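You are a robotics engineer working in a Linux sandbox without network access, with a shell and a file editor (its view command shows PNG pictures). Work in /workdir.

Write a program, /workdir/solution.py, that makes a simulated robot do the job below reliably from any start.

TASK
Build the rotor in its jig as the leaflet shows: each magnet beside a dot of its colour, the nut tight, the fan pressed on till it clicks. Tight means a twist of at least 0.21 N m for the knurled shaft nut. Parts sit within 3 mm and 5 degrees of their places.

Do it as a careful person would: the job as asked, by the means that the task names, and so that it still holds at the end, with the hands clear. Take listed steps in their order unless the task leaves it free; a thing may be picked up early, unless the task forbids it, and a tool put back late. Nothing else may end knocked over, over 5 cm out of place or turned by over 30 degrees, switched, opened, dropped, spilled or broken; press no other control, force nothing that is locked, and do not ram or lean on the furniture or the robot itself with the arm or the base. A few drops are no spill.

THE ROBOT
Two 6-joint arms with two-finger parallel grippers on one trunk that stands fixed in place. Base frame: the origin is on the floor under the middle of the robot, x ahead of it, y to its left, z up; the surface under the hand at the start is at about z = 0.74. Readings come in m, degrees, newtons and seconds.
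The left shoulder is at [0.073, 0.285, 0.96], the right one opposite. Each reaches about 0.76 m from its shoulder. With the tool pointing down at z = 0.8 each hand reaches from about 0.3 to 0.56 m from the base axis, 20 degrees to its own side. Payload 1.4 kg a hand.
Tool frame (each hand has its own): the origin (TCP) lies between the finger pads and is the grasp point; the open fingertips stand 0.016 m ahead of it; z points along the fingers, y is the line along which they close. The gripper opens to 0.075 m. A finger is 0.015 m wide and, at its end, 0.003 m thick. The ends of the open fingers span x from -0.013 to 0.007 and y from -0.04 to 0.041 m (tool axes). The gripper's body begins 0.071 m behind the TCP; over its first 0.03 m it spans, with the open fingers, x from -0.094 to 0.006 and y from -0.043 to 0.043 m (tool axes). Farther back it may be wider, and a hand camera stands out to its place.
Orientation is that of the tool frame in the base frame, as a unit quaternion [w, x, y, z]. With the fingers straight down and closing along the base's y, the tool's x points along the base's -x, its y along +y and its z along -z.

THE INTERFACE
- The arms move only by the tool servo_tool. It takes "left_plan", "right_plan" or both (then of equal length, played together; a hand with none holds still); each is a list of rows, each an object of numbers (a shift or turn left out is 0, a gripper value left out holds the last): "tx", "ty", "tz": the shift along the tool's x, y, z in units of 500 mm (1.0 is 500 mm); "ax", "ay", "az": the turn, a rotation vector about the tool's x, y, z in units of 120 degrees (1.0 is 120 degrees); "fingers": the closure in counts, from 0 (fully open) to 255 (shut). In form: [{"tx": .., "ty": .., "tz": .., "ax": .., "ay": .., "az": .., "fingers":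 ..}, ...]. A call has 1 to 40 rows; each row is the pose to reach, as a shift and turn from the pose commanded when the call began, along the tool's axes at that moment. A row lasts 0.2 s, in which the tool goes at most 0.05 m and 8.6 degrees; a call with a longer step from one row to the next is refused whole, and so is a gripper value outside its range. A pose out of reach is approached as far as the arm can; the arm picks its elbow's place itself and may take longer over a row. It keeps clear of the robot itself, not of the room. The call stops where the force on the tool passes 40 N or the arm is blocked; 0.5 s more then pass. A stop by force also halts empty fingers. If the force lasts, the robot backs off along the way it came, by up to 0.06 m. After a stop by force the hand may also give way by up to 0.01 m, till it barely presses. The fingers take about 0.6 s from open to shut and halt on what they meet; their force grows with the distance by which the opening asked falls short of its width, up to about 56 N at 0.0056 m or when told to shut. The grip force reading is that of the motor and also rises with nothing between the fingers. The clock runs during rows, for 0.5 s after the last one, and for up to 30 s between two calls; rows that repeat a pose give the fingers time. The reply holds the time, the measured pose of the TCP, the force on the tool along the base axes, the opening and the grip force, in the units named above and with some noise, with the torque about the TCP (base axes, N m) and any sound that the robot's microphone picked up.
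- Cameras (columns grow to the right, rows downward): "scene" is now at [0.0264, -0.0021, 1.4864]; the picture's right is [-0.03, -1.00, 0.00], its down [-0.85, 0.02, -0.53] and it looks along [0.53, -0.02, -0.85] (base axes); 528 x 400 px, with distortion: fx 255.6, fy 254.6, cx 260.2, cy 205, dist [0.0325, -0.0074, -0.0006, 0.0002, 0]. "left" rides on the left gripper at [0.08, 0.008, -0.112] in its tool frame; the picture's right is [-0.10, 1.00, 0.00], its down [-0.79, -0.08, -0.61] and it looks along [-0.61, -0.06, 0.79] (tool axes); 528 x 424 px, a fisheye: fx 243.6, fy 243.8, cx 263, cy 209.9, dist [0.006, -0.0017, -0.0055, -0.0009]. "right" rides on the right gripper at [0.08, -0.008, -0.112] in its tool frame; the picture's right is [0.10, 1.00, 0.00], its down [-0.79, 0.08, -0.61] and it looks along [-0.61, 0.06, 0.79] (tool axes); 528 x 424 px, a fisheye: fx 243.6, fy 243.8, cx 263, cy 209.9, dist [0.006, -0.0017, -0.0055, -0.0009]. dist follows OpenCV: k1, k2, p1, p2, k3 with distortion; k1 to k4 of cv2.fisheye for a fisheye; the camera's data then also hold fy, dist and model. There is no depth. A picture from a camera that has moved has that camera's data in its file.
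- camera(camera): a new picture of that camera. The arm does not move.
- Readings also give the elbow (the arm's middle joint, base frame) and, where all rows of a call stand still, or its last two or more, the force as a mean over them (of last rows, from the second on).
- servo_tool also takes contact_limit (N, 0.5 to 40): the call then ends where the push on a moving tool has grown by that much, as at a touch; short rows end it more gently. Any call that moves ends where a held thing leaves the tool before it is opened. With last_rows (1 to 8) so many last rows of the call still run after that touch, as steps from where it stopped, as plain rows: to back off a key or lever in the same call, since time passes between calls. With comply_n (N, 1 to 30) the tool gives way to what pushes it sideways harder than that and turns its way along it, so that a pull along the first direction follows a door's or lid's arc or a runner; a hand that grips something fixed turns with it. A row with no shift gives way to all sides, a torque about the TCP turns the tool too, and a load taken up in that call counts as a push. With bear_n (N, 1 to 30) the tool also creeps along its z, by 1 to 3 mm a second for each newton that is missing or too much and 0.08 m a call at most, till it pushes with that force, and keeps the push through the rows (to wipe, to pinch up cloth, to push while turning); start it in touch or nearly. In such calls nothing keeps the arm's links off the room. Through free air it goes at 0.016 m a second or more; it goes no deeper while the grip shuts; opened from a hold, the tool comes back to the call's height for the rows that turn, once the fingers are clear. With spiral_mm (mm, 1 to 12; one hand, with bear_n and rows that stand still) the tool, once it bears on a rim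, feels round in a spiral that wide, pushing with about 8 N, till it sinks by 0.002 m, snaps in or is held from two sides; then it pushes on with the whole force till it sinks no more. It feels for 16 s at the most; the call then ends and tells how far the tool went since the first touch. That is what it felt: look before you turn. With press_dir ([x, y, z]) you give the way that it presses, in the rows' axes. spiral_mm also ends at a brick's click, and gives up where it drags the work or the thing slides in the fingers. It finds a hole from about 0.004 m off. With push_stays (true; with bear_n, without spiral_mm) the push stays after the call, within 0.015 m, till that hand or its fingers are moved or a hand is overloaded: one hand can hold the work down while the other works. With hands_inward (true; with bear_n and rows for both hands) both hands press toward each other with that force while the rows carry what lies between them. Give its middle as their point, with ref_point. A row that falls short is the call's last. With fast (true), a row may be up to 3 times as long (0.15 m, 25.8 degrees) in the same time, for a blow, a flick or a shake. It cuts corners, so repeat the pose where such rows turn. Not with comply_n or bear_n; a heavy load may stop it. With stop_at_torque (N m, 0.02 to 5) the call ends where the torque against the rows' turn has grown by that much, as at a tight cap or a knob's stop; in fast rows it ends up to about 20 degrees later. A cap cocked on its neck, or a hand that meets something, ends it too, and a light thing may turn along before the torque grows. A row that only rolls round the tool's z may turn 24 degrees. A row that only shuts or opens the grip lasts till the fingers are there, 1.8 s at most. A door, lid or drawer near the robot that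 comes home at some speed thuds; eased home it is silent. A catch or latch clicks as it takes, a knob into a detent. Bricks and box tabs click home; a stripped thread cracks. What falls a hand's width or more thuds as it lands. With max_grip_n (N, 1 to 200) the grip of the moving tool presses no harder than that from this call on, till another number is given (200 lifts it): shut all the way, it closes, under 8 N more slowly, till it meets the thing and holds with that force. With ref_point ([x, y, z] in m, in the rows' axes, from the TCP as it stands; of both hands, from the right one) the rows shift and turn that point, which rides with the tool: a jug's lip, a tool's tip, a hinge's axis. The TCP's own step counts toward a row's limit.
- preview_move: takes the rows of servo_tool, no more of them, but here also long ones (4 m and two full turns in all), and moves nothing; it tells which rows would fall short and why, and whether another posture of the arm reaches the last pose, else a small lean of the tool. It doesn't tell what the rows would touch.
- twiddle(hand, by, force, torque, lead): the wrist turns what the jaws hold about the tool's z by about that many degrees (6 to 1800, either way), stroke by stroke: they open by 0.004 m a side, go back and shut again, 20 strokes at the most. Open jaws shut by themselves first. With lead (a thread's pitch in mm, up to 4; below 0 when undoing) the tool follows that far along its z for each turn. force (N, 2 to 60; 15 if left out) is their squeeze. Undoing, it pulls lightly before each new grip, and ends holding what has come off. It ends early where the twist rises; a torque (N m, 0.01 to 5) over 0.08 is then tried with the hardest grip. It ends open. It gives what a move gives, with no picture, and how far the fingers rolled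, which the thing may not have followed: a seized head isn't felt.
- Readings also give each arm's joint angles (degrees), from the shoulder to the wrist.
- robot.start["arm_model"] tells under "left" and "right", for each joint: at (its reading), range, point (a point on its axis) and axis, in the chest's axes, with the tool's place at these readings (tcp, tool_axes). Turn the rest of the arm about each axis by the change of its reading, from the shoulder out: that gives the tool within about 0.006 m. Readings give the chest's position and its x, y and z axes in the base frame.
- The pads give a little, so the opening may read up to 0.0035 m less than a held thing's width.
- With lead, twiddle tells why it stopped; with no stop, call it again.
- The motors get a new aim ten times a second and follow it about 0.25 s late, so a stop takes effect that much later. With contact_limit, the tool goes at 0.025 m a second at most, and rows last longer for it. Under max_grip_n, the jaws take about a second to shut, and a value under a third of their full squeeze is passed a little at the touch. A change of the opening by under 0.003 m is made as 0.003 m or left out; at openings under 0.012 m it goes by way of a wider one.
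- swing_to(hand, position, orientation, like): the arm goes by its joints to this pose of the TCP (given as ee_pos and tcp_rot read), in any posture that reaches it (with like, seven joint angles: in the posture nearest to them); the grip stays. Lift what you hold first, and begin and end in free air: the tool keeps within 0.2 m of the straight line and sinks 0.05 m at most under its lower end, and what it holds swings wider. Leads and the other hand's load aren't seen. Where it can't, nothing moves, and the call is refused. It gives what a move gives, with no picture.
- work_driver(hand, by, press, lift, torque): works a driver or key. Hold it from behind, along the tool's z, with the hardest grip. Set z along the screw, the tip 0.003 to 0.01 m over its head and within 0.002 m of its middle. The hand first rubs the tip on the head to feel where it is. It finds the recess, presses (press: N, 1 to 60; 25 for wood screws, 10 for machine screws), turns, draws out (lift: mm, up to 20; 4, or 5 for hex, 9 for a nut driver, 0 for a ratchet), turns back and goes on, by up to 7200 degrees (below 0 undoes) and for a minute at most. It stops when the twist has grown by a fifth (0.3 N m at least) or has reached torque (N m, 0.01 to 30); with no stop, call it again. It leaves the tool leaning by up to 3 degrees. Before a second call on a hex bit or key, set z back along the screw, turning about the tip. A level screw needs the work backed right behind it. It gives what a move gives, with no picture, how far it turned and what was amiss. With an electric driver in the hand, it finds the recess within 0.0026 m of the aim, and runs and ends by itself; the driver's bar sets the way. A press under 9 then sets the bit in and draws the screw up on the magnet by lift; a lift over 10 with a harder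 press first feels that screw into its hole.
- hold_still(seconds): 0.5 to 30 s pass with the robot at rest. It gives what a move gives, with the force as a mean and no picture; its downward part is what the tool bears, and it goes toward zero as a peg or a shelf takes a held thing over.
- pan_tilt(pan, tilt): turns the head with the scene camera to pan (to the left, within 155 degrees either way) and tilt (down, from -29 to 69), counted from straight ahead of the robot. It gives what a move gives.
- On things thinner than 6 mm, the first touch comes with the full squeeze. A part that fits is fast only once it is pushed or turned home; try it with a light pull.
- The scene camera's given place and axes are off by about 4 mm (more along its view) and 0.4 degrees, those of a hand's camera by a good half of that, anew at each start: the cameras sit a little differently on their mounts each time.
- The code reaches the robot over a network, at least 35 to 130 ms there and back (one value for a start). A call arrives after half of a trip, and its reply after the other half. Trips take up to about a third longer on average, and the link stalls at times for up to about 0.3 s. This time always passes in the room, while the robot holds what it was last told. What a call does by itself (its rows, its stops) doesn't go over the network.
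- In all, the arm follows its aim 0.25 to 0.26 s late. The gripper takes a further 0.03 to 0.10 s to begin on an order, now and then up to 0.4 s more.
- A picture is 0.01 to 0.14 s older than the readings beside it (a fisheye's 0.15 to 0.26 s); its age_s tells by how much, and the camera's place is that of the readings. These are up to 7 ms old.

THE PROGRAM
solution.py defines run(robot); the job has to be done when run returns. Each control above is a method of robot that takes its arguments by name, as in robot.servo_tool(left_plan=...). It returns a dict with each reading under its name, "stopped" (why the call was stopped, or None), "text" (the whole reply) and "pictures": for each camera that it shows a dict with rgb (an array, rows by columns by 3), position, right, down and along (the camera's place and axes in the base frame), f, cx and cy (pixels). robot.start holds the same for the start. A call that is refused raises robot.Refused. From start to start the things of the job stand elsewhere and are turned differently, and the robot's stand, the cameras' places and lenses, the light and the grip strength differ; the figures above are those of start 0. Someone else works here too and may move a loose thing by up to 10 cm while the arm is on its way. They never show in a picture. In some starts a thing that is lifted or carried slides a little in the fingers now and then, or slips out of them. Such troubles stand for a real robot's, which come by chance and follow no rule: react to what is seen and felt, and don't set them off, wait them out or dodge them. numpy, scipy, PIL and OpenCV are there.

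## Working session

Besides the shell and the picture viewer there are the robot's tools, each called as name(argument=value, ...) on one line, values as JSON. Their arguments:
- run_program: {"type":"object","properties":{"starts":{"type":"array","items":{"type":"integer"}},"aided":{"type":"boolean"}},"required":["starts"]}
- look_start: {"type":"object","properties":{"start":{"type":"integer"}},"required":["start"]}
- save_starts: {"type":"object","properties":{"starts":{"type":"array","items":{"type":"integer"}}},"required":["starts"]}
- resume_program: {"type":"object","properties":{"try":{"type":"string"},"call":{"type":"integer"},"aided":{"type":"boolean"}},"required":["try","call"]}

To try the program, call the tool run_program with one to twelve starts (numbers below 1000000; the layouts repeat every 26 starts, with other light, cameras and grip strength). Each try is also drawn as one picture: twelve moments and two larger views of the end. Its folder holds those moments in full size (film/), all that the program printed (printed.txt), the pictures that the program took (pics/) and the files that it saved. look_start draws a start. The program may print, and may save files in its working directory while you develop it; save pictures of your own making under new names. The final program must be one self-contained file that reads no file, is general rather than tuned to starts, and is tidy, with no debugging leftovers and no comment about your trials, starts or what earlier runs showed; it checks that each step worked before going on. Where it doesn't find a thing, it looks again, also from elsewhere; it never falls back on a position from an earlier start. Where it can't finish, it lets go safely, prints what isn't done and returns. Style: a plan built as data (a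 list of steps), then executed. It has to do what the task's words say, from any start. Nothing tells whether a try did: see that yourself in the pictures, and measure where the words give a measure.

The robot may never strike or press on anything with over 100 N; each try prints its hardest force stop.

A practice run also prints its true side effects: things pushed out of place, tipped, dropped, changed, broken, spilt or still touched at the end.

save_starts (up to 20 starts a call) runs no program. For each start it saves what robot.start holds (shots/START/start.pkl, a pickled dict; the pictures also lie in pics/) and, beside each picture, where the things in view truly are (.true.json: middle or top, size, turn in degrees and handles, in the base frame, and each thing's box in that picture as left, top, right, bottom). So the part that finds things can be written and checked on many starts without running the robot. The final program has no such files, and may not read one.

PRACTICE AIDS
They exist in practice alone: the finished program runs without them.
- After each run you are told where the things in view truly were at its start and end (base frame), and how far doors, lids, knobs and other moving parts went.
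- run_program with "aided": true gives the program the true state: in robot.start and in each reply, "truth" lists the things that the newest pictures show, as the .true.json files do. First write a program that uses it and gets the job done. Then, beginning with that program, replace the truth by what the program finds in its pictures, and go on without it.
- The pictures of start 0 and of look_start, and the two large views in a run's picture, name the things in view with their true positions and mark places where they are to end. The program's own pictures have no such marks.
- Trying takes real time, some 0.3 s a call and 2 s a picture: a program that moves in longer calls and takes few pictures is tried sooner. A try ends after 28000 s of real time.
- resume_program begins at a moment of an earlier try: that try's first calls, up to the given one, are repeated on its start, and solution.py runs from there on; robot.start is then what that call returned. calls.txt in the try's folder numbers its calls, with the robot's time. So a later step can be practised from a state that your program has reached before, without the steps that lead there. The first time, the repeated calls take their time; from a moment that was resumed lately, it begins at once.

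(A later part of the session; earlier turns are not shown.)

View /workdir/v/scene.png

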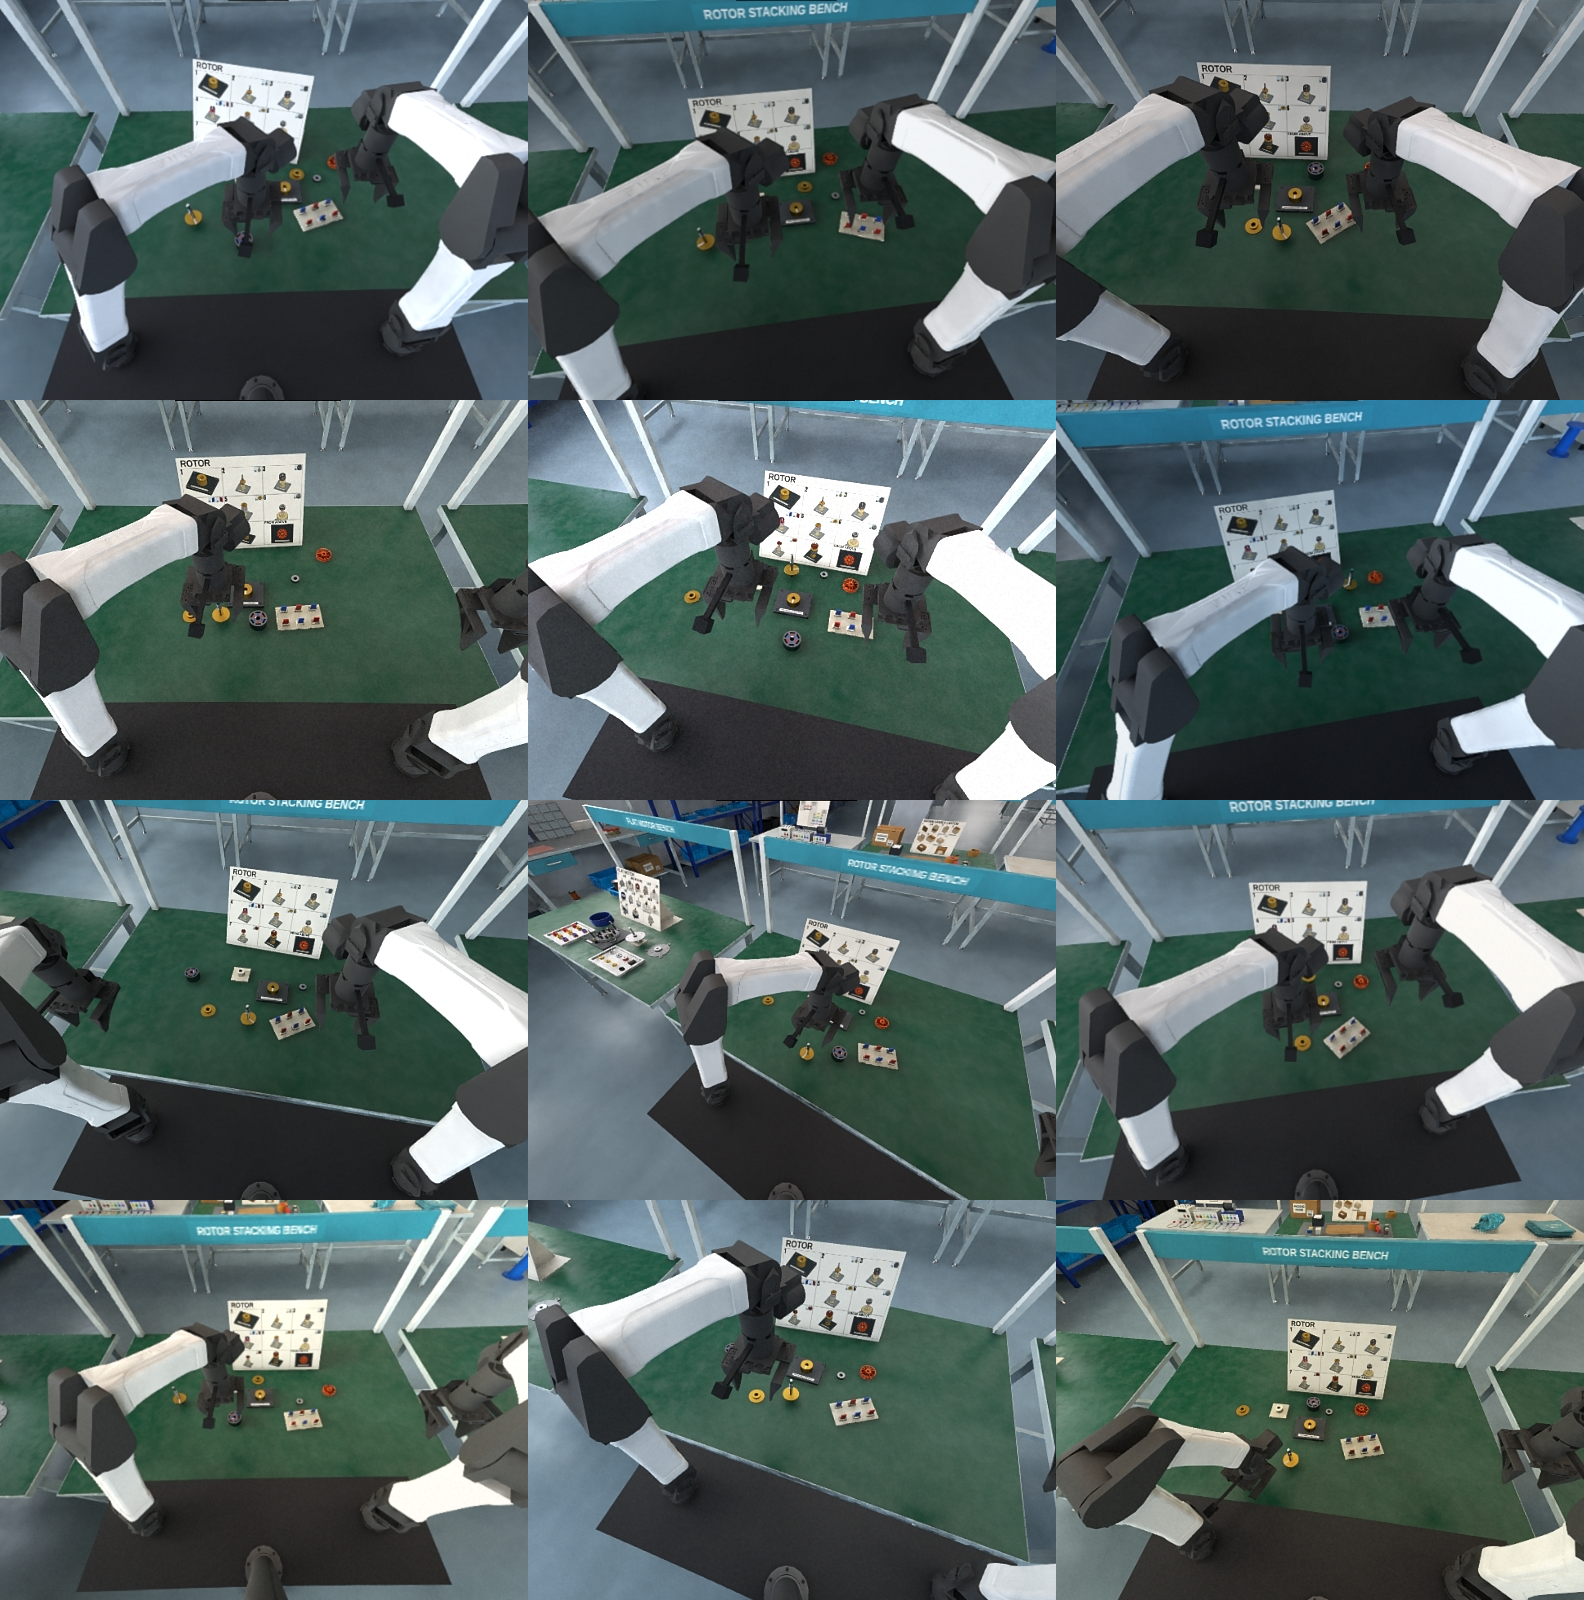

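```bash
cd /workdir; python3 -c "
import cv2,numpy as np
ims=[cv2.imread(f'shots/{s}/pics/000_scene.png') for s in (6,11)]
a=cv2.resize(ims[0][55:255,170:370],None,fx=4,fy=4,interpolation=cv2.INTER_CUBIC)
b=cv2.resize(ims[1][100:300,165:365],None,fx=4,fy=4,interpolation=cv2.INTER_CUBIC)
cv2.imwrite('v/a.png',np.hstack([a,b]))
"
cat > kin.py <<'E'
import numpy as np, pickle
from scipy.spatial.transform import Rotation as Rot
class Arm:
    def __init__(s,m,chest=(0,0,0.96)):
        k=[0,1,3,4,5,6]
        s.at=np.radians(np.array(m['at'])[k]); s.rng=np.radians(np.array(m['range'])[k])
        s.pt=np.array(m['point'])[k]+chest; s.ax=np.array(m['axis'])[k]; s.ax/=np.linalg.norm(s.ax,axis=1)[:,None]
        s.p0=np.array(m['tcp'])+chest; s.R0=Rot.from_matrix(np.array(m['tool_axes']).T).as_matrix()
    def fk(s,q,jac=False):
        R=np.eye(3);t=np.zeros(3);A=[];P=[]
        for i in range(6):
            A.append(R@s.ax[i]);P.append(R@s.pt[i]+t)
            Ri=Rot.from_rotvec(s.ax[i]*(q[i]-s.at[i])).as_matrix()
            t=t+R@(s.pt[i]-Ri@s.pt[i]);R=R@Ri
        p=R@s.p0+t;Rt=R@s.R0
        if not jac: return p,Rt
        A=np.array(A);P=np.array(P)
        return p,Rt,np.vstack([np.cross(A,p-P).T,A.T]),P
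    def ik(s,p,R,q0=None):
        q=np.array(s.at if q0 is None else q0)
        for it in range(60):
            pp,RR,J,_=s.fk(q,True)
            e=np.r_[p-pp,0.2*Rot.from_matrix(R@RR.T).as_rotvec()]
            if np.linalg.norm(e)<1e-5: break
            J[3:]*=0.2
            d=J.T@np.linalg.solve(J@J.T+1e-5*np.eye(6),e)
            d*=min(1,0.4/np.abs(d).max())
            q=np.clip(q+d,s.rng[:,0],s.rng[:,1])
        return q,np.linalg.norm(e)
def down(yaw,pitch=0):
    return Rot.from_euler('z',yaw,degrees=True).as_matrix()@Rot.from_euler('y',-pitch,degrees=True).as_matrix()@np.diag([-1.,1,-1])
if __name__=='__main__':
    d=pickle.load(open('shots/0/start.pkl','rb'))
    A=Arm(d['arm_model']['right'])
    for s in range(1,6):
        e=pickle.load(open(f'shots/{s}/start.pkl','rb'))
        q=np.radians(np.array(e['arm_model']['right']['at'])[[0,1,3,4,5,6]])
        print(A.fk(q)[0]-e['right_ee_pos'])
    for z in (0.75,0.8,0.9,0.95):
      for yaw in (0,45,90,115):
        r=[x for x in np.arange(0.1,0.8,0.01) if A.ik(np.array([0.06+x,-0.3,z]),down(yaw))[1]<1e-3]
        print(z,yaw,round(min(r),2),round(max(r),2))
    for pitch in (10,20,30,45):
        r=[x for x in np.arange(0.1,0.8,0.01) if A.ik(np.array([0.06+x,-0.3,0.75]),down(0,pitch))[1]<1e-3]
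        print('pitch',pitch,round(min(r),2),round(max(r),2))
E
python3 kin.py
```

```text
[0.00032028 0.00023517 0.00012522]
[ 2.06144014e-04 -2.80846138e-05  1.75776332e-04]
[2.08692729e-04 1.25173528e-06 6.46781102e-05]
[-3.51060048e-05  1.50107651e-04  1.82134268e-04]
[ 2.40166860e-04  2.77577593e-05 -9.64718147e-05]
0.75 0 0.1 0.49
0.75 45 0.1 0.5
0.75 90 0.1 0.53
0.75 115 0.11 0.55
0.8 0 0.1 0.48
0.8 45 0.1 0.49
0.8 90 0.1 0.52
0.8 115 0.1 0.54
0.9 0 0.1 0.45
0.9 45 0.1 0.46
0.9 90 0.1 0.49
0.9 115 0.1 0.51
0.95 0 0.1 0.41
0.95 45 0.1 0.42
0.95 90 0.1 0.45
0.95 115 0.1 0.47
pitch 10 0.1 0.53
pitch 20 0.14 0.57
pitch 30 0.19 0.61
pitch 45 0.25 0.67
```

View /workdir/v/a.png

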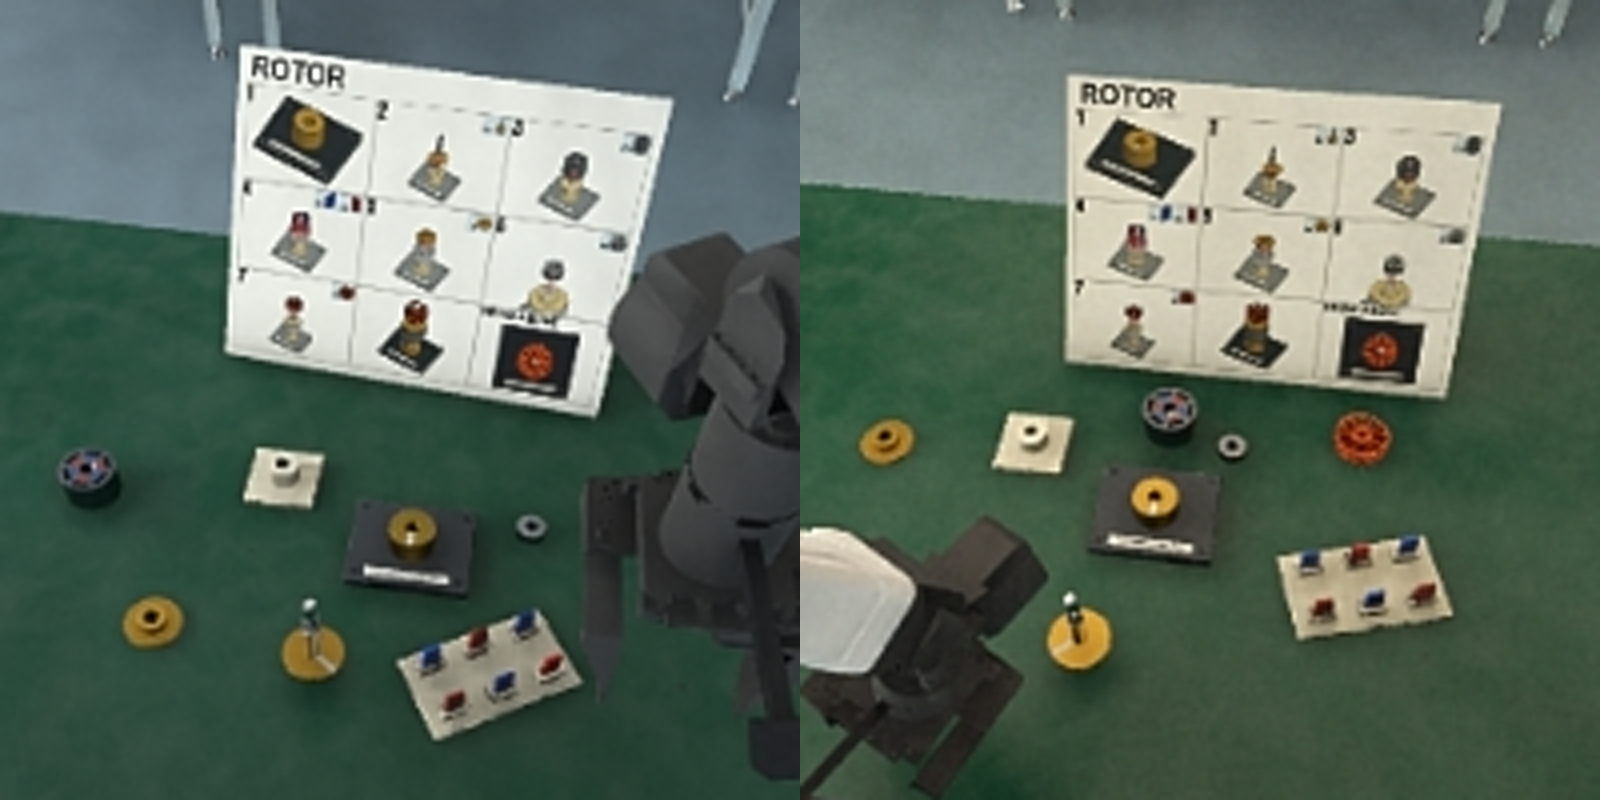

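```bash
cd /workdir; cat > cam.py <<'E'
import numpy as np, cv2, pickle
def Rc(p): return np.array([p['right'],p['down'],p['along']],float).T
def K(p): return np.array([[p['f'],0,p['cx']],[0,p['fy'],p['cy']],[0,0,1.]])
def rays(p,uv):
    uv=np.asarray(uv,float).reshape(-1,1,2)
    if p['model']=='fisheye':
        x=(uv[:,0,0]-p['cx'])/p['f'];y=(uv[:,0,1]-p['cy'])/p['fy'];rd=np.hypot(x,y)+1e-12;th=rd.copy();k=p['dist']
        for _ in range(8):
            t2=th*th; th=rd/(1+t2*(k[0]+t2*(k[1]+t2*(k[2]+t2*k[3]))))
        d=np.c_[x/rd*np.sin(th),y/rd*np.sin(th),np.cos(th)]
    else:
        n=cv2.undistortPoints(uv,K(p),np.array(p['dist'],float))[:,0]; d=np.c_[n,np.ones(len(n))]; d/=np.linalg.norm(d,axis=1)[:,None]
    return d@Rc(p).T
def onplane(p,uv,z):
    d=rays(p,uv);o=np.array(p['position']);return o+d*((z-o[2])/d[:,2])[:,None]
def proj(p,X):
    c=(np.asarray(X,float).reshape(-1,3)-p['position'])@Rc(p);k=p['dist']
    if p['model']=='fisheye':
        r=np.hypot(c[:,0],c[:,1])+1e-12;th=np.arctan2(r,c[:,2]);t2=th*th
        s=th*(1+t2*(k[0]+t2*(k[1]+t2*(k[2]+t2*k[3]))))/r;x=c[:,0]*s;y=c[:,1]*s
    else:
        a=c[:,0]/c[:,2];b=c[:,1]/c[:,2];r2=a*a+b*b;s=1+r2*(k[0]+r2*(k[1]+r2*k[4]))
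        x=a*s+2*k[2]*a*b+k[3]*(r2+2*a*a);y=b*s+k[2]*(r2+2*b*b)+2*k[3]*a*b
    return np.c_[p['f']*x+p['cx'],p['fy']*y+p['cy']]
def start(s): return pickle.load(open(f'/workdir/shots/{s}/start.pkl','rb'))
E
python3 -c "
from cam import *
p=start(6)['pictures']['scene']
f=lambda x,y:(170+(x+.5)/4-.5,55+(y+.5)/4-.5)
print(onplane(p,[f(226,352),f(598,415)],.74))
print(onplane(p,[f(350,500),f(478,514),f(470,592),f(343,577)],.75))
print(onplane(p,[f(412,527)],.78))
print(rays(p,[f(240,46),f(672,98)]),p['position'])
p=start(11)['pictures']['scene']
f=lambda x,y:(165+(x-800+.5)/4-.5,100+(y+.5)/4-.5)
print(onplane(p,[f(1065,363),f(1446,398)],.74))
print(onplane(p,[f(1102,468),f(1223,477),f(1213,561),f(1088,548)],.75))
print(onplane(p,[f(1155,496)],.78))
"
python3 - <<'E'
from cam import *
# top-down mosaics of all layouts
out=[]
for s in range(26):
    p=start(s)['pictures']['scene']
    X,Y=np.meshgrid(np.arange(0.95,0.2,-0.003),np.arange(0.55,-0.45,-0.003),indexing='ij')
    uv=proj(p,np.c_[X.ravel(),Y.ravel(),np.full(X.size,.75)]).reshape(*X.shape,2).astype(np.float32)
    im=cv2.remap(p['rgb'],uv[...,0],uv[...,1],cv2.INTER_CUBIC)[...,::-1].copy()
    cv2.putText(im,str(s),(5,20),0,.7,(0,255,255),2)
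    out.append(im)
out+= [out[0]*0]*4
cv2.imwrite('v/a.png',np.vstack([np.hstack(out[i*5:i*5+5]) for i in range(6)]))
E
```

```text
[[ 0.83006823  0.29503451  0.74      ]
 [ 0.79551451 -0.12629845  0.74      ]]
[[ 0.62854016  0.11844251  0.75      ]
 [ 0.63043208 -0.01012074  0.75      ]
 [ 0.53557758 -0.01109885  0.75      ]
 [ 0.53410311  0.10966984  0.75      ]]
[[0.58063591 0.05088581 0.78      ]]
[[ 0.86195036  0.24589122 -0.4433567 ]
 [ 0.87439915 -0.13960042 -0.46469419]] [0.0243 0.0111 1.4926]
[[ 0.66880606  0.22921791  0.74      ]
 [ 0.67460161 -0.18939608  0.74      ]]
[[0.52739467 0.15947792 0.75      ]
 [0.53288926 0.03759634 0.75      ]
 [0.43731143 0.03671315 0.75      ]
 [0.43524187 0.15523243 0.75      ]]
[[0.48246049 0.09782206 0.78      ]]
```

View /workdir/v/a.png

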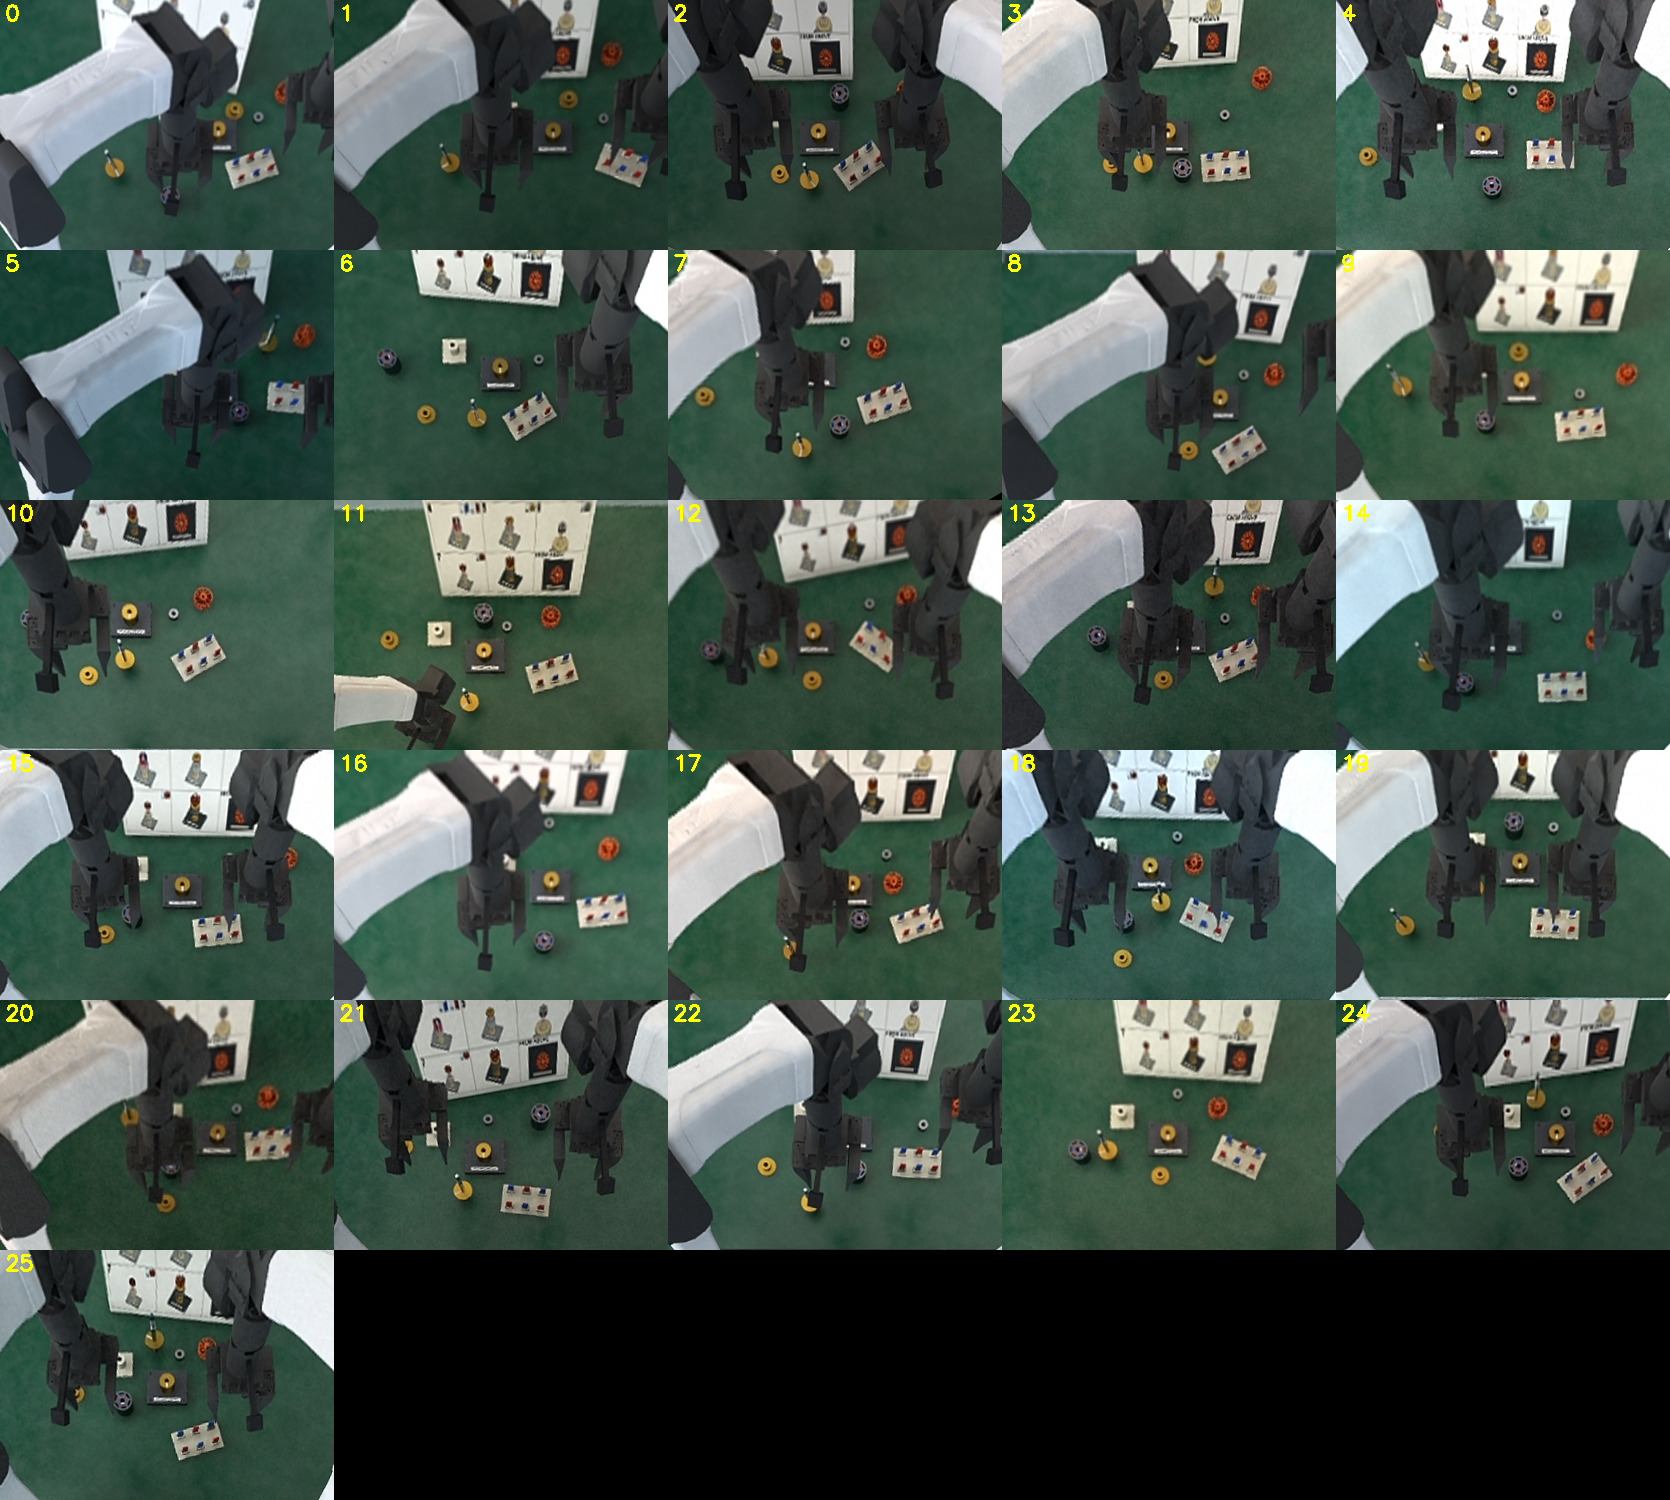

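```bash
cd /workdir; cat > lib0.py <<'E'
import numpy as np, pickle, cv2, time
from scipy.spatial.transform import Rotation as Rot
def Rq(q): return Rot.from_quat([q[1],q[2],q[3],q[0]]).as_matrix()
def qR(R):
    q=Rot.from_matrix(R).as_quat(); return [float(q[3]),float(q[0]),float(q[1]),float(q[2])]
def down(yaw,pitch=0,roll=0):
    return Rot.from_euler('z',yaw,degrees=True).as_matrix()@Rot.from_euler('y',-pitch,degrees=True).as_matrix()@np.diag([-1.,1,-1])@Rot.from_euler('z',roll,degrees=True).as_matrix()
class B:
    def __init__(s,robot): s.r=robot; s.last=robot.start; s.log=[]
    def pose(s,h): return np.array(s.last[h+'_ee_pos']),Rq(s.last[h+'_tcp_rot'])
    def call(s,name,**k):
        s.last=getattr(s.r,name)(**k); return s.last
    def rows(s,dp,dr,fingers=None,step=0.04,astep=7,n=None):
        n=n or max(1,int(np.ceil(max(np.linalg.norm(dp)/step,np.degrees(np.linalg.norm(dr))/astep))))
        out=[]
        for i in range(1,n+1):
            a=np.array(dp)*i/n/0.5; b=np.degrees(dr)*i/n/120
            r=dict(tx=a[0],ty=a[1],tz=a[2],ax=b[0],ay=b[1],az=b[2]); r={k:float(v) for k,v in r.items()}
            if fingers is not None: r['fingers']=fingers
            out.append(r)
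        return out
    def move(s,h,p,R=None,fingers=None,step=0.04,n=None,**k):
        p0,R0=s.pose(h); R=R0 if R is None else R
        r=s.call('servo_tool',**{h+'_plan':s.rows(R0.T@(np.array(p)-p0),Rot.from_matrix(R0.T@R).as_rotvec(),fingers,step,n=n)},**k)
        p1,R1=s.pose(h)
        print('move',h,np.round(p,4),'err mm',np.round((p1-p)*1e3,1),'deg',np.round(Rot.from_matrix(R1@R.T).as_rotvec(degrees=True),1),'F',r[h+'_force'],r['stopped'],'t',r['time'],list(r['pictures']))
        return r
    def swing(s,h,p,R):
        try: r=s.call('swing_to',hand=h,position=[float(x) for x in p],orientation=qR(R))
        except s.r.Refused as e: print('REFUSED',e); return
        p1,R1=s.pose(h)
        print('swing',h,np.round(p,4),'err mm',np.round((p1-p)*1e3,1),'deg',np.round(Rot.from_matrix(R1@R.T).as_rotvec(degrees=True),1),'F',r[h+'_force'],r['stopped'],'t',r['time'],r[h+'_joint angles'])
        return r
    def snap(s,c,name):
        r=s.r.camera(camera=c); s.last={**s.last,**r}
        pickle.dump({k:v for k,v in r.items()},open(name+'.pkl','wb'))
        cv2.imwrite(name+'.png',r['pictures'][c]['rgb'][...,::-1]); return r
E
cat lib0.py > solution.py; cat >> solution.py <<'E'
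def run(robot):
    b=B(robot)
    r=b.snap('scene','s0'); print(r['text']); print(r.keys())
    print(r.get('truth'))
    r=b.move('right',[0.35,-0.15,1.0]); print(r['text'])
    for i,(p,yaw,pitch) in enumerate([((0.72,0.0,1.0),20,65),((0.74,-0.05,0.92),10,65),((0.72,0.06,0.92),30,65),((0.72,0.06,1.02),30,70)]):
        r=b.swing('right',p,down(yaw,pitch))
        if i==0 and r: print(r['text'])
        b.snap('right',f'leaf{i}')
    b.swing('right',(0.35,-0.35,1.0),down(0,10))
    for i,(p,yaw,pitch) in enumerate([((0.72,0.2,1.02),-5,70),((0.72,0.2,0.93),-5,65)]):
        b.swing('left',p,down(yaw,pitch))
        b.snap('left',f'leafl{i}')
    b.snap('scene','s1')
    for i,(p,yaw,pitch) in enumerate([((0.6,0.05,0.90),-25,35),((0.6,0.05,0.82),-25,35),((0.63,0.38,0.82),8,30),((0.47,0.28,0.81),0,10),((0.45,0.2,0.92),-20,10),((0.45,0.118,0.89),-25,20)]):
        b.swing('left',p,down(yaw,pitch))
        b.snap('left',f'part{i}')
    b.snap('scene','s2')
E
```

```text
(no output)
```

run_program(starts=[6], aided=true)

```text
start 6: the program ran to its end; ended at 15 s after 29 calls; force stops 0; side effects: none; picture: runs/004_start6/film.png
truly, at the start (base frame, m): collared shaft middle [0.436, 0.118, 0.797], turned -36.0 degrees; slotted core middle [0.615, 0.381, 0.756], turned 30.0 degrees; brass end ring middle [0.465, 0.276, 0.747], turned 83.0 degrees; red magnet middle [0.414, -0.009, 0.761], turned -58.0 degrees; blue magnet middle [0.438, -0.049, 0.761], turned -58.0 degrees; red magnet middle [0.463, -0.089, 0.761], turned -58.0 degrees; blue magnet middle [0.455, 0.016, 0.761], turned -58.0 degrees; red magnet middle [0.479, -0.024, 0.761], turned -58.0 degrees; blue magnet middle [0.504, -0.064, 0.761], turned -58.0 degrees;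 knurled shaft nut middle [0.625, -0.064, 0.746], turned -44.0 degrees; cooling fan middle [0.647, -0.15, 0.747], turned 35.0 degrees; magnet holder middle [0.459, -0.036, 0.747], turned -58.0 degrees
truly, at the end (base frame, m): collared shaft middle [0.436, 0.118, 0.797], turned -36.0 degrees; slotted core middle [0.615, 0.381, 0.756], turned 30.0 degrees; brass end ring middle [0.465, 0.276, 0.747], turned 83.0 degrees; red magnet middle [0.414, -0.009, 0.761], turned -58.0 degrees; blue magnet middle [0.438, -0.049, 0.761], turned -58.0 degrees; red magnet middle [0.463, -0.089, 0.761], turned -58.0 degrees; blue magnet middle [0.455, 0.016, 0.761], turned -58.0 degrees; red magnet middle [0.479, -0.024, 0.761], turned -58.0 degrees; blue magnet middle [0.504, -0.064, 0.761], turned -58.0 degrees; knurled shaft nut middle [0.625, -0.064, 0.746], turned -44.0 degrees; cooling fan middle [0.647, -0.15, 0.747], turned 35.0 degrees; magnet holder middle [0.459, -0.036, 0.747], turned -58.0 degrees; shaft holder middle [0.655, 0.19, 0.754], turned -90.0 degrees
74, 0.755]}]
move right [ 0.35 -0.15  1.  ] err mm [-2.2 -2.5 -0.5] deg [-0.1  0.1 -0.9] F [-2.2, -1.3, -0.1] None t 1.1 []
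time: 1.1
left_ee_pos: [0.2517, 0.4729, 0.9671]
left_tcp_rot: [-0.002, -0.004, 1.0, 0.004]
left_force: [-0.8, -0.1, -0.2]
left_torque: [0.03, 0.02, 0.01]
left_width: 0.075
left_gripper_force: 0.0
left_joint angles: [-36.1, 4.4, 0.0, 103.0, 72.5, 90.4, -35.6]
left_elbow: [0.0928, 0.3239, 1.2231]
right_ee_pos: [0.3478, -0.1525, 0.9995]
right_tcp_rot: [-0.001, 0.004, 1.0, 0.004]
right_force: [-2.2, -1.3, -0.1]
right_torque: [0.03, 0.05, -0.03]
right_width: 0.075
right_gripper_force: 0.0
right_joint angles: [23.7, 20.6, 0.0, 75.8, 83.6, 89.6, 24.2]
right_elbow: [0.1628, -0.255, 1.207]
right joints allow a turn about the tool's z of: [90.0, -150.0]
chest position: [0.0001, -0.0001, 0.9599]
chest axes: [[1.0, 0.0, 0.0], [0.0, 1.0, 0.0], [0.0, 0.0, 1.0]]
head pan, tilt: [8.9, 56.5]
REFUSED it found no way there; nothing moved
swing right [ 0.74 -0.05  0.92] err mm [-8.9  0.1 -4. ] deg [0.3 2.5 0.5] F [0.0, 0.3, 0.3] None t 2.9 [22.4, 76.6, 0.0, 17.0, 24.3, 100.3, 6.2]
REFUSED it found no way there; nothing moved
REFUSED it found no way there; nothing moved
swing right [ 0.35 -0.35  1.  ] err mm [ 4.3 -2.3  0.3] deg [-1.  -0.8 -0.9] F [1.9, -0.7, 1.4] None t 5.3 [-9.2, 5.5, 0.0, 93.3, 70.4, 89.4, -8.3]
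swing left [0.72 0.2  1.02] err mm [-8.  -0.9 -9.2] deg [ 1.7  2.6 -1.6] F [-2.6, 0.4, -1.0] None t 6.7 [9.6, 44.0, 0.0, 61.0, 7.9, 93.2, -0.1]
swing left [0.72 0.2  0.93] err mm [-5.5  0.6 -4.1] deg [ 0.7  2.1 -0.3] F [-0.7, -0.6, 0.3] None t 7.7 [9.6, 50.1, 0.0, 66.3, 0.8, 94.0, 1.4]
swing left [0.6  0.05 0.9 ] err mm [12.1 -5.3  7.6] deg [-1.8 -3.3  0.4] F [-4.3, 1.6, -0.8] None t 9.2 [24.8, 56.5, 0.0, 43.5, 41.2, 89.9, 0.4]
swing left [0.6  0.05 0.82] err mm [-7.7  3.2 -0.5] deg [0.7 1.9 0.3] F [-0.1, 0.0, 0.6] None t 10.3 [24.9, 58.8, 0.0, 56.7, 31.5, 90.0, 0.2]
swing left [0.63 0.38 0.82] err mm [ 2.2  2.3 -2.3] deg [ 0.5 -0.5  0.4] F [0.9, 0.1, -1.1] None t 11.6 [-8.0, 59.0, 0.0, 56.0, 34.4, 90.6, 0.1]
swing left [0.47 0.28 0.81] err mm [ 1.1  0.3 -1.7] deg [-0.1 -0.2 -0.6] F [0.9, 1.0, 0.1] None t 13.0 [2.6, 39.1, 0.0, 91.1, 39.6, 90.2, 2.0]
swing left [0.45 0.2  0.92] err mm [11.7 -3.2 -2.9] deg [-0.7 -2.6  1.4] F [0.0, -0.6, -0.5] None t 14.1 [14.5, 30.6, 0.0, 79.1, 57.7, 89.2, -4.0]
swing left [0.45  0.118 0.89 ] err mm [-10.    4.8  -3.3] deg [ 1.   2.7 -1. ] F [2.7, -1.3, -0.1] None t 15.1 [24.9, 28.5, 0.0, 89.6, 44.7, 89.4, -1.0]
```

```bash
cd /workdir; ls runs/004_start6 runs/004_start6/*/ ; cat runs/004_start6/calls.txt | head -20; head -c 1500 runs/004_start6/printed.txt; cat > mont.py <<'E'
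import cv2,numpy as np,sys
def mont(files,out='v/a.png',cols=3,scale=1,rot=False,crop=None):
    ims=[]
    for f in files:
        im=cv2.imread(f) if isinstance(f,str) else f
        if crop: im=im[crop[1]:crop[3],crop[0]:crop[2]]
        if rot: im=im[::-1,::-1]
        ims.append(cv2.resize(im,None,fx=scale,fy=scale,interpolation=cv2.INTER_CUBIC))
    h=max(i.shape[0] for i in ims);w=max(i.shape[1] for i in ims)
    ims=[np.pad(i,((0,h-i.shape[0]),(0,w-i.shape[1]),(0,0))) for i in ims]
    while len(ims)%cols: ims.append(ims[0]*0)
    cv2.imwrite(out,np.vstack([np.hstack(ims[i:i+cols]) for i in range(0,len(ims),cols)]))
E
python3 -c "
from mont import *
d='runs/004_start6/'
mont([d+n+'.png' for n in ['leaf1','leafl0','leafl1','part0','part1','part2','part3','part4','part5']],rot=True)"
```

```text
runs/004_start6:
calls.txt
film
film.png
leaf0.pkl
leaf0.png
leaf1.pkl
leaf1.png
leaf2.pkl
leaf2.png
leaf3.pkl
leaf3.png
leafl0.pkl
leafl0.png
leafl1.pkl
leafl1.png
part0.pkl
part0.png
part1.pkl
part1.png
part2.pkl
part2.png
part3.pkl
part3.png
part4.pkl
part4.png
part5.pkl
part5.png
pics
printed.txt
s0.pkl
s0.png
s1.pkl
s1.png
s2.pkl
s2.png
solution.py

runs/004_start6/film/:
00_0s.png
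01_0s.png
02_0s.png
03_5s.png
04_5s.png
05_8s.png
06_8s.png
07_13s.png
08_13s.png
09_15s.png
10_15s.png
11_15s.png

runs/004_start6/pics/:
000_left.json
000_left.png
000_right.json
000_right.png
000_scene.json
000_scene.png
001_scene.json
001_scene.png
004_right.json
004_right.png
006_right.json
006_right.png
008_right.json
008_right.png
010_right.json
010_right.png
014_left.json
014_left.png
016_left.json
016_left.png
017_scene.json
017_scene.png
019_left.json
019_left.png
021_left.json
021_left.png
023_left.json
023_left.png
025_left.json
025_left.png
028_left.json
028_left.png
030_left.json
030_left.png
031_scene.json
031_scene.png
1 0.1 s camera
2 1.1 s servo_tool
3 1.4 s camera
4 2.9 s swing_to
5 3.1 s camera
6 3.4 s camera
7 3.6 s camera
8 5.3 s swing_to
9 6.7 s swing_to
10 6.8 s camera
11 7.7 s swing_to
12 7.9 s camera
13 8.1 s camera
14 9.2 s swing_to
15 9.3 s camera
16 10.3 s swing_to
17 10.4 s camera
18 11.6 s swing_to
19 11.8 s camera
20 13.0 s swing_to
taken
dict_keys(['stopped', 'text', 'taken', 'truth', 'pictures'])
[{'name': 'collared shaft', 'centre': [0.436, 0.118, 0.797], 'size': [0.054, 0.054, 0.114], 'yaw': -36.0, 'tilt': 0, 'foot_top_z': [0.74, 0.854]}, {'name': 'slotted core', 'centre': [0.615, 0.381, 0.756], 'size': [0.056, 0.056, 0.032], 'yaw': 30.0, 'tilt': 0, 'foot_top_z': [0.74, 0.772]}, {'name': 'brass end ring', 'centre': [0.465, 0.276, 0.747], 'size': [0.054, 0.054, 0.013], 'yaw': 83.0, 'tilt': 0, 'foot_top_z': [0.74, 0.753]}, {'name': 'red magnet', 'centre': [0.414, -0.009, 0.761], 'size': [0.016, 0.005, 0.032], 'yaw': -58.0, 'tilt': 0, 'foot_top_z': [0.745, 0.777]}, {'name': 'blue magnet', 'centre': [0.438, -0.049, 0.761], 'size': [0.016, 0.005, 0.032], 'yaw': -58.0, 'tilt': 0, 'foot_top_z': [0.745, 0.777]}, {'name': 'red magnet', 'centre':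 [0.463, -0.089, 0.761], 'size': [0.016, 0.005, 0.032], 'yaw': -58.0, 'tilt': 0, 'foot_top_z': [0.745, 0.777]}, {'name': 'blue magnet', 'centre': [0.455, 0.016, 0.761], 'size': [0.016, 0.005, 0.032], 'yaw': -58.0, 'tilt': 0, 'foot_top_z': [0.745, 0.777]}, {'name': 'red magnet', 'centre': [0.479, -0.024, 0.761], 'size': [0.016, 0.005, 0.032], 'yaw': -58.0, 'tilt': 0, 'foot_top_z': [0.745, 0.777]}, {'name': 'blue magnet', 'centre': [0.504, -0.064, 0.761], 'size': [0.016, 0.005, 0.032], 'yaw': -58.0, 'tilt': 0, 'foot_top_z': [0.745, 0.777]}, {'name': 'knurled shaft nut', 'centre': [0.625, -0.064, 0.746], 'size': [0.028, 0.028, 0.012], 'yaw': -44.0, 'tilt': 0, 'foot_top_z'
```

View /workdir/v/a.png

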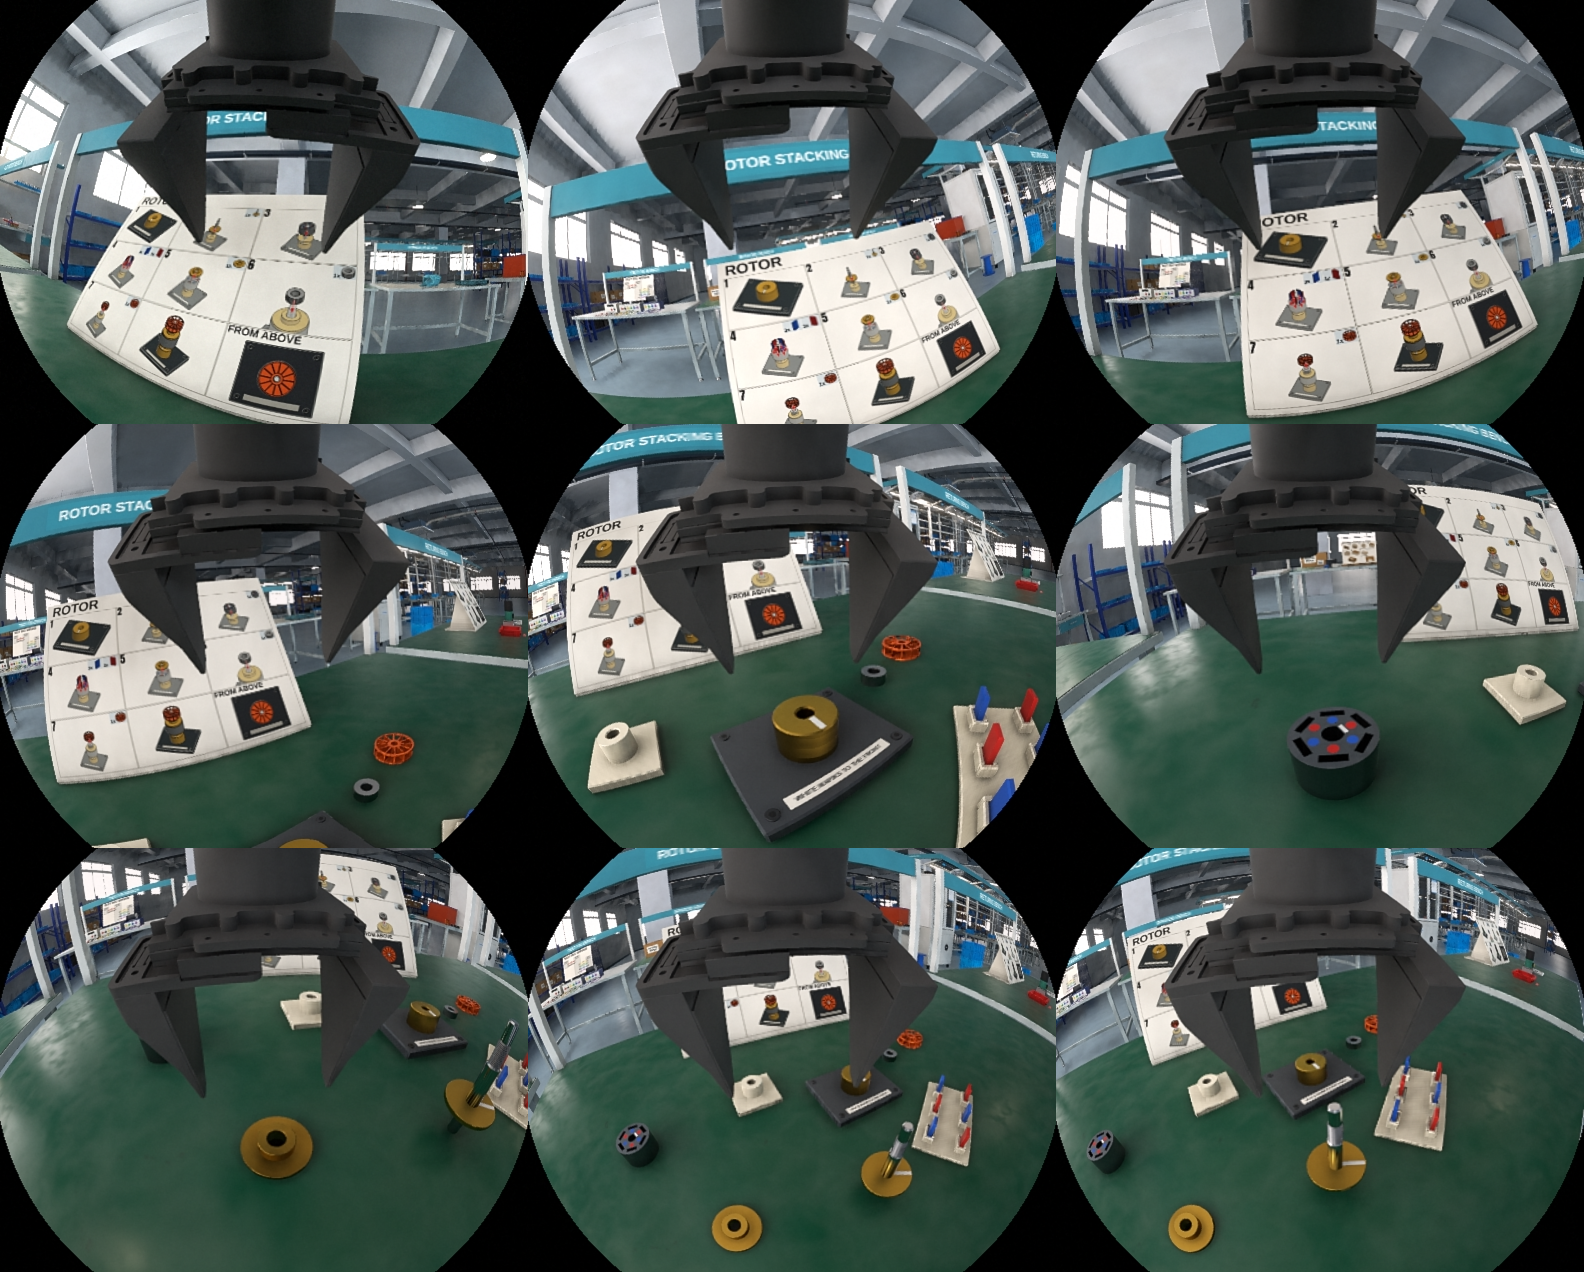

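```bash
cd /workdir; python3 -c "
from mont import *
d='runs/004_start6/'
R=lambda n:cv2.imread(d+n+'.png')[::-1,::-1]
c=lambda n,x,y,r=65:R(n)[max(0,y-r):y+r,max(0,x-r):x+r]
mont([c('part1',277,305),c('part2',277,328),c('part3',277,298),c('part3',478,228),c('part5',280,300),c('part1',360,235),c('part1',470,300),c('leaf1',290,300),c('leafl1',240,300),c('leafl1',365,345),c('leaf1',275,360),c('leafl0',328,280)],cols=4,scale=3.2)"
```

```text
(no output)
```

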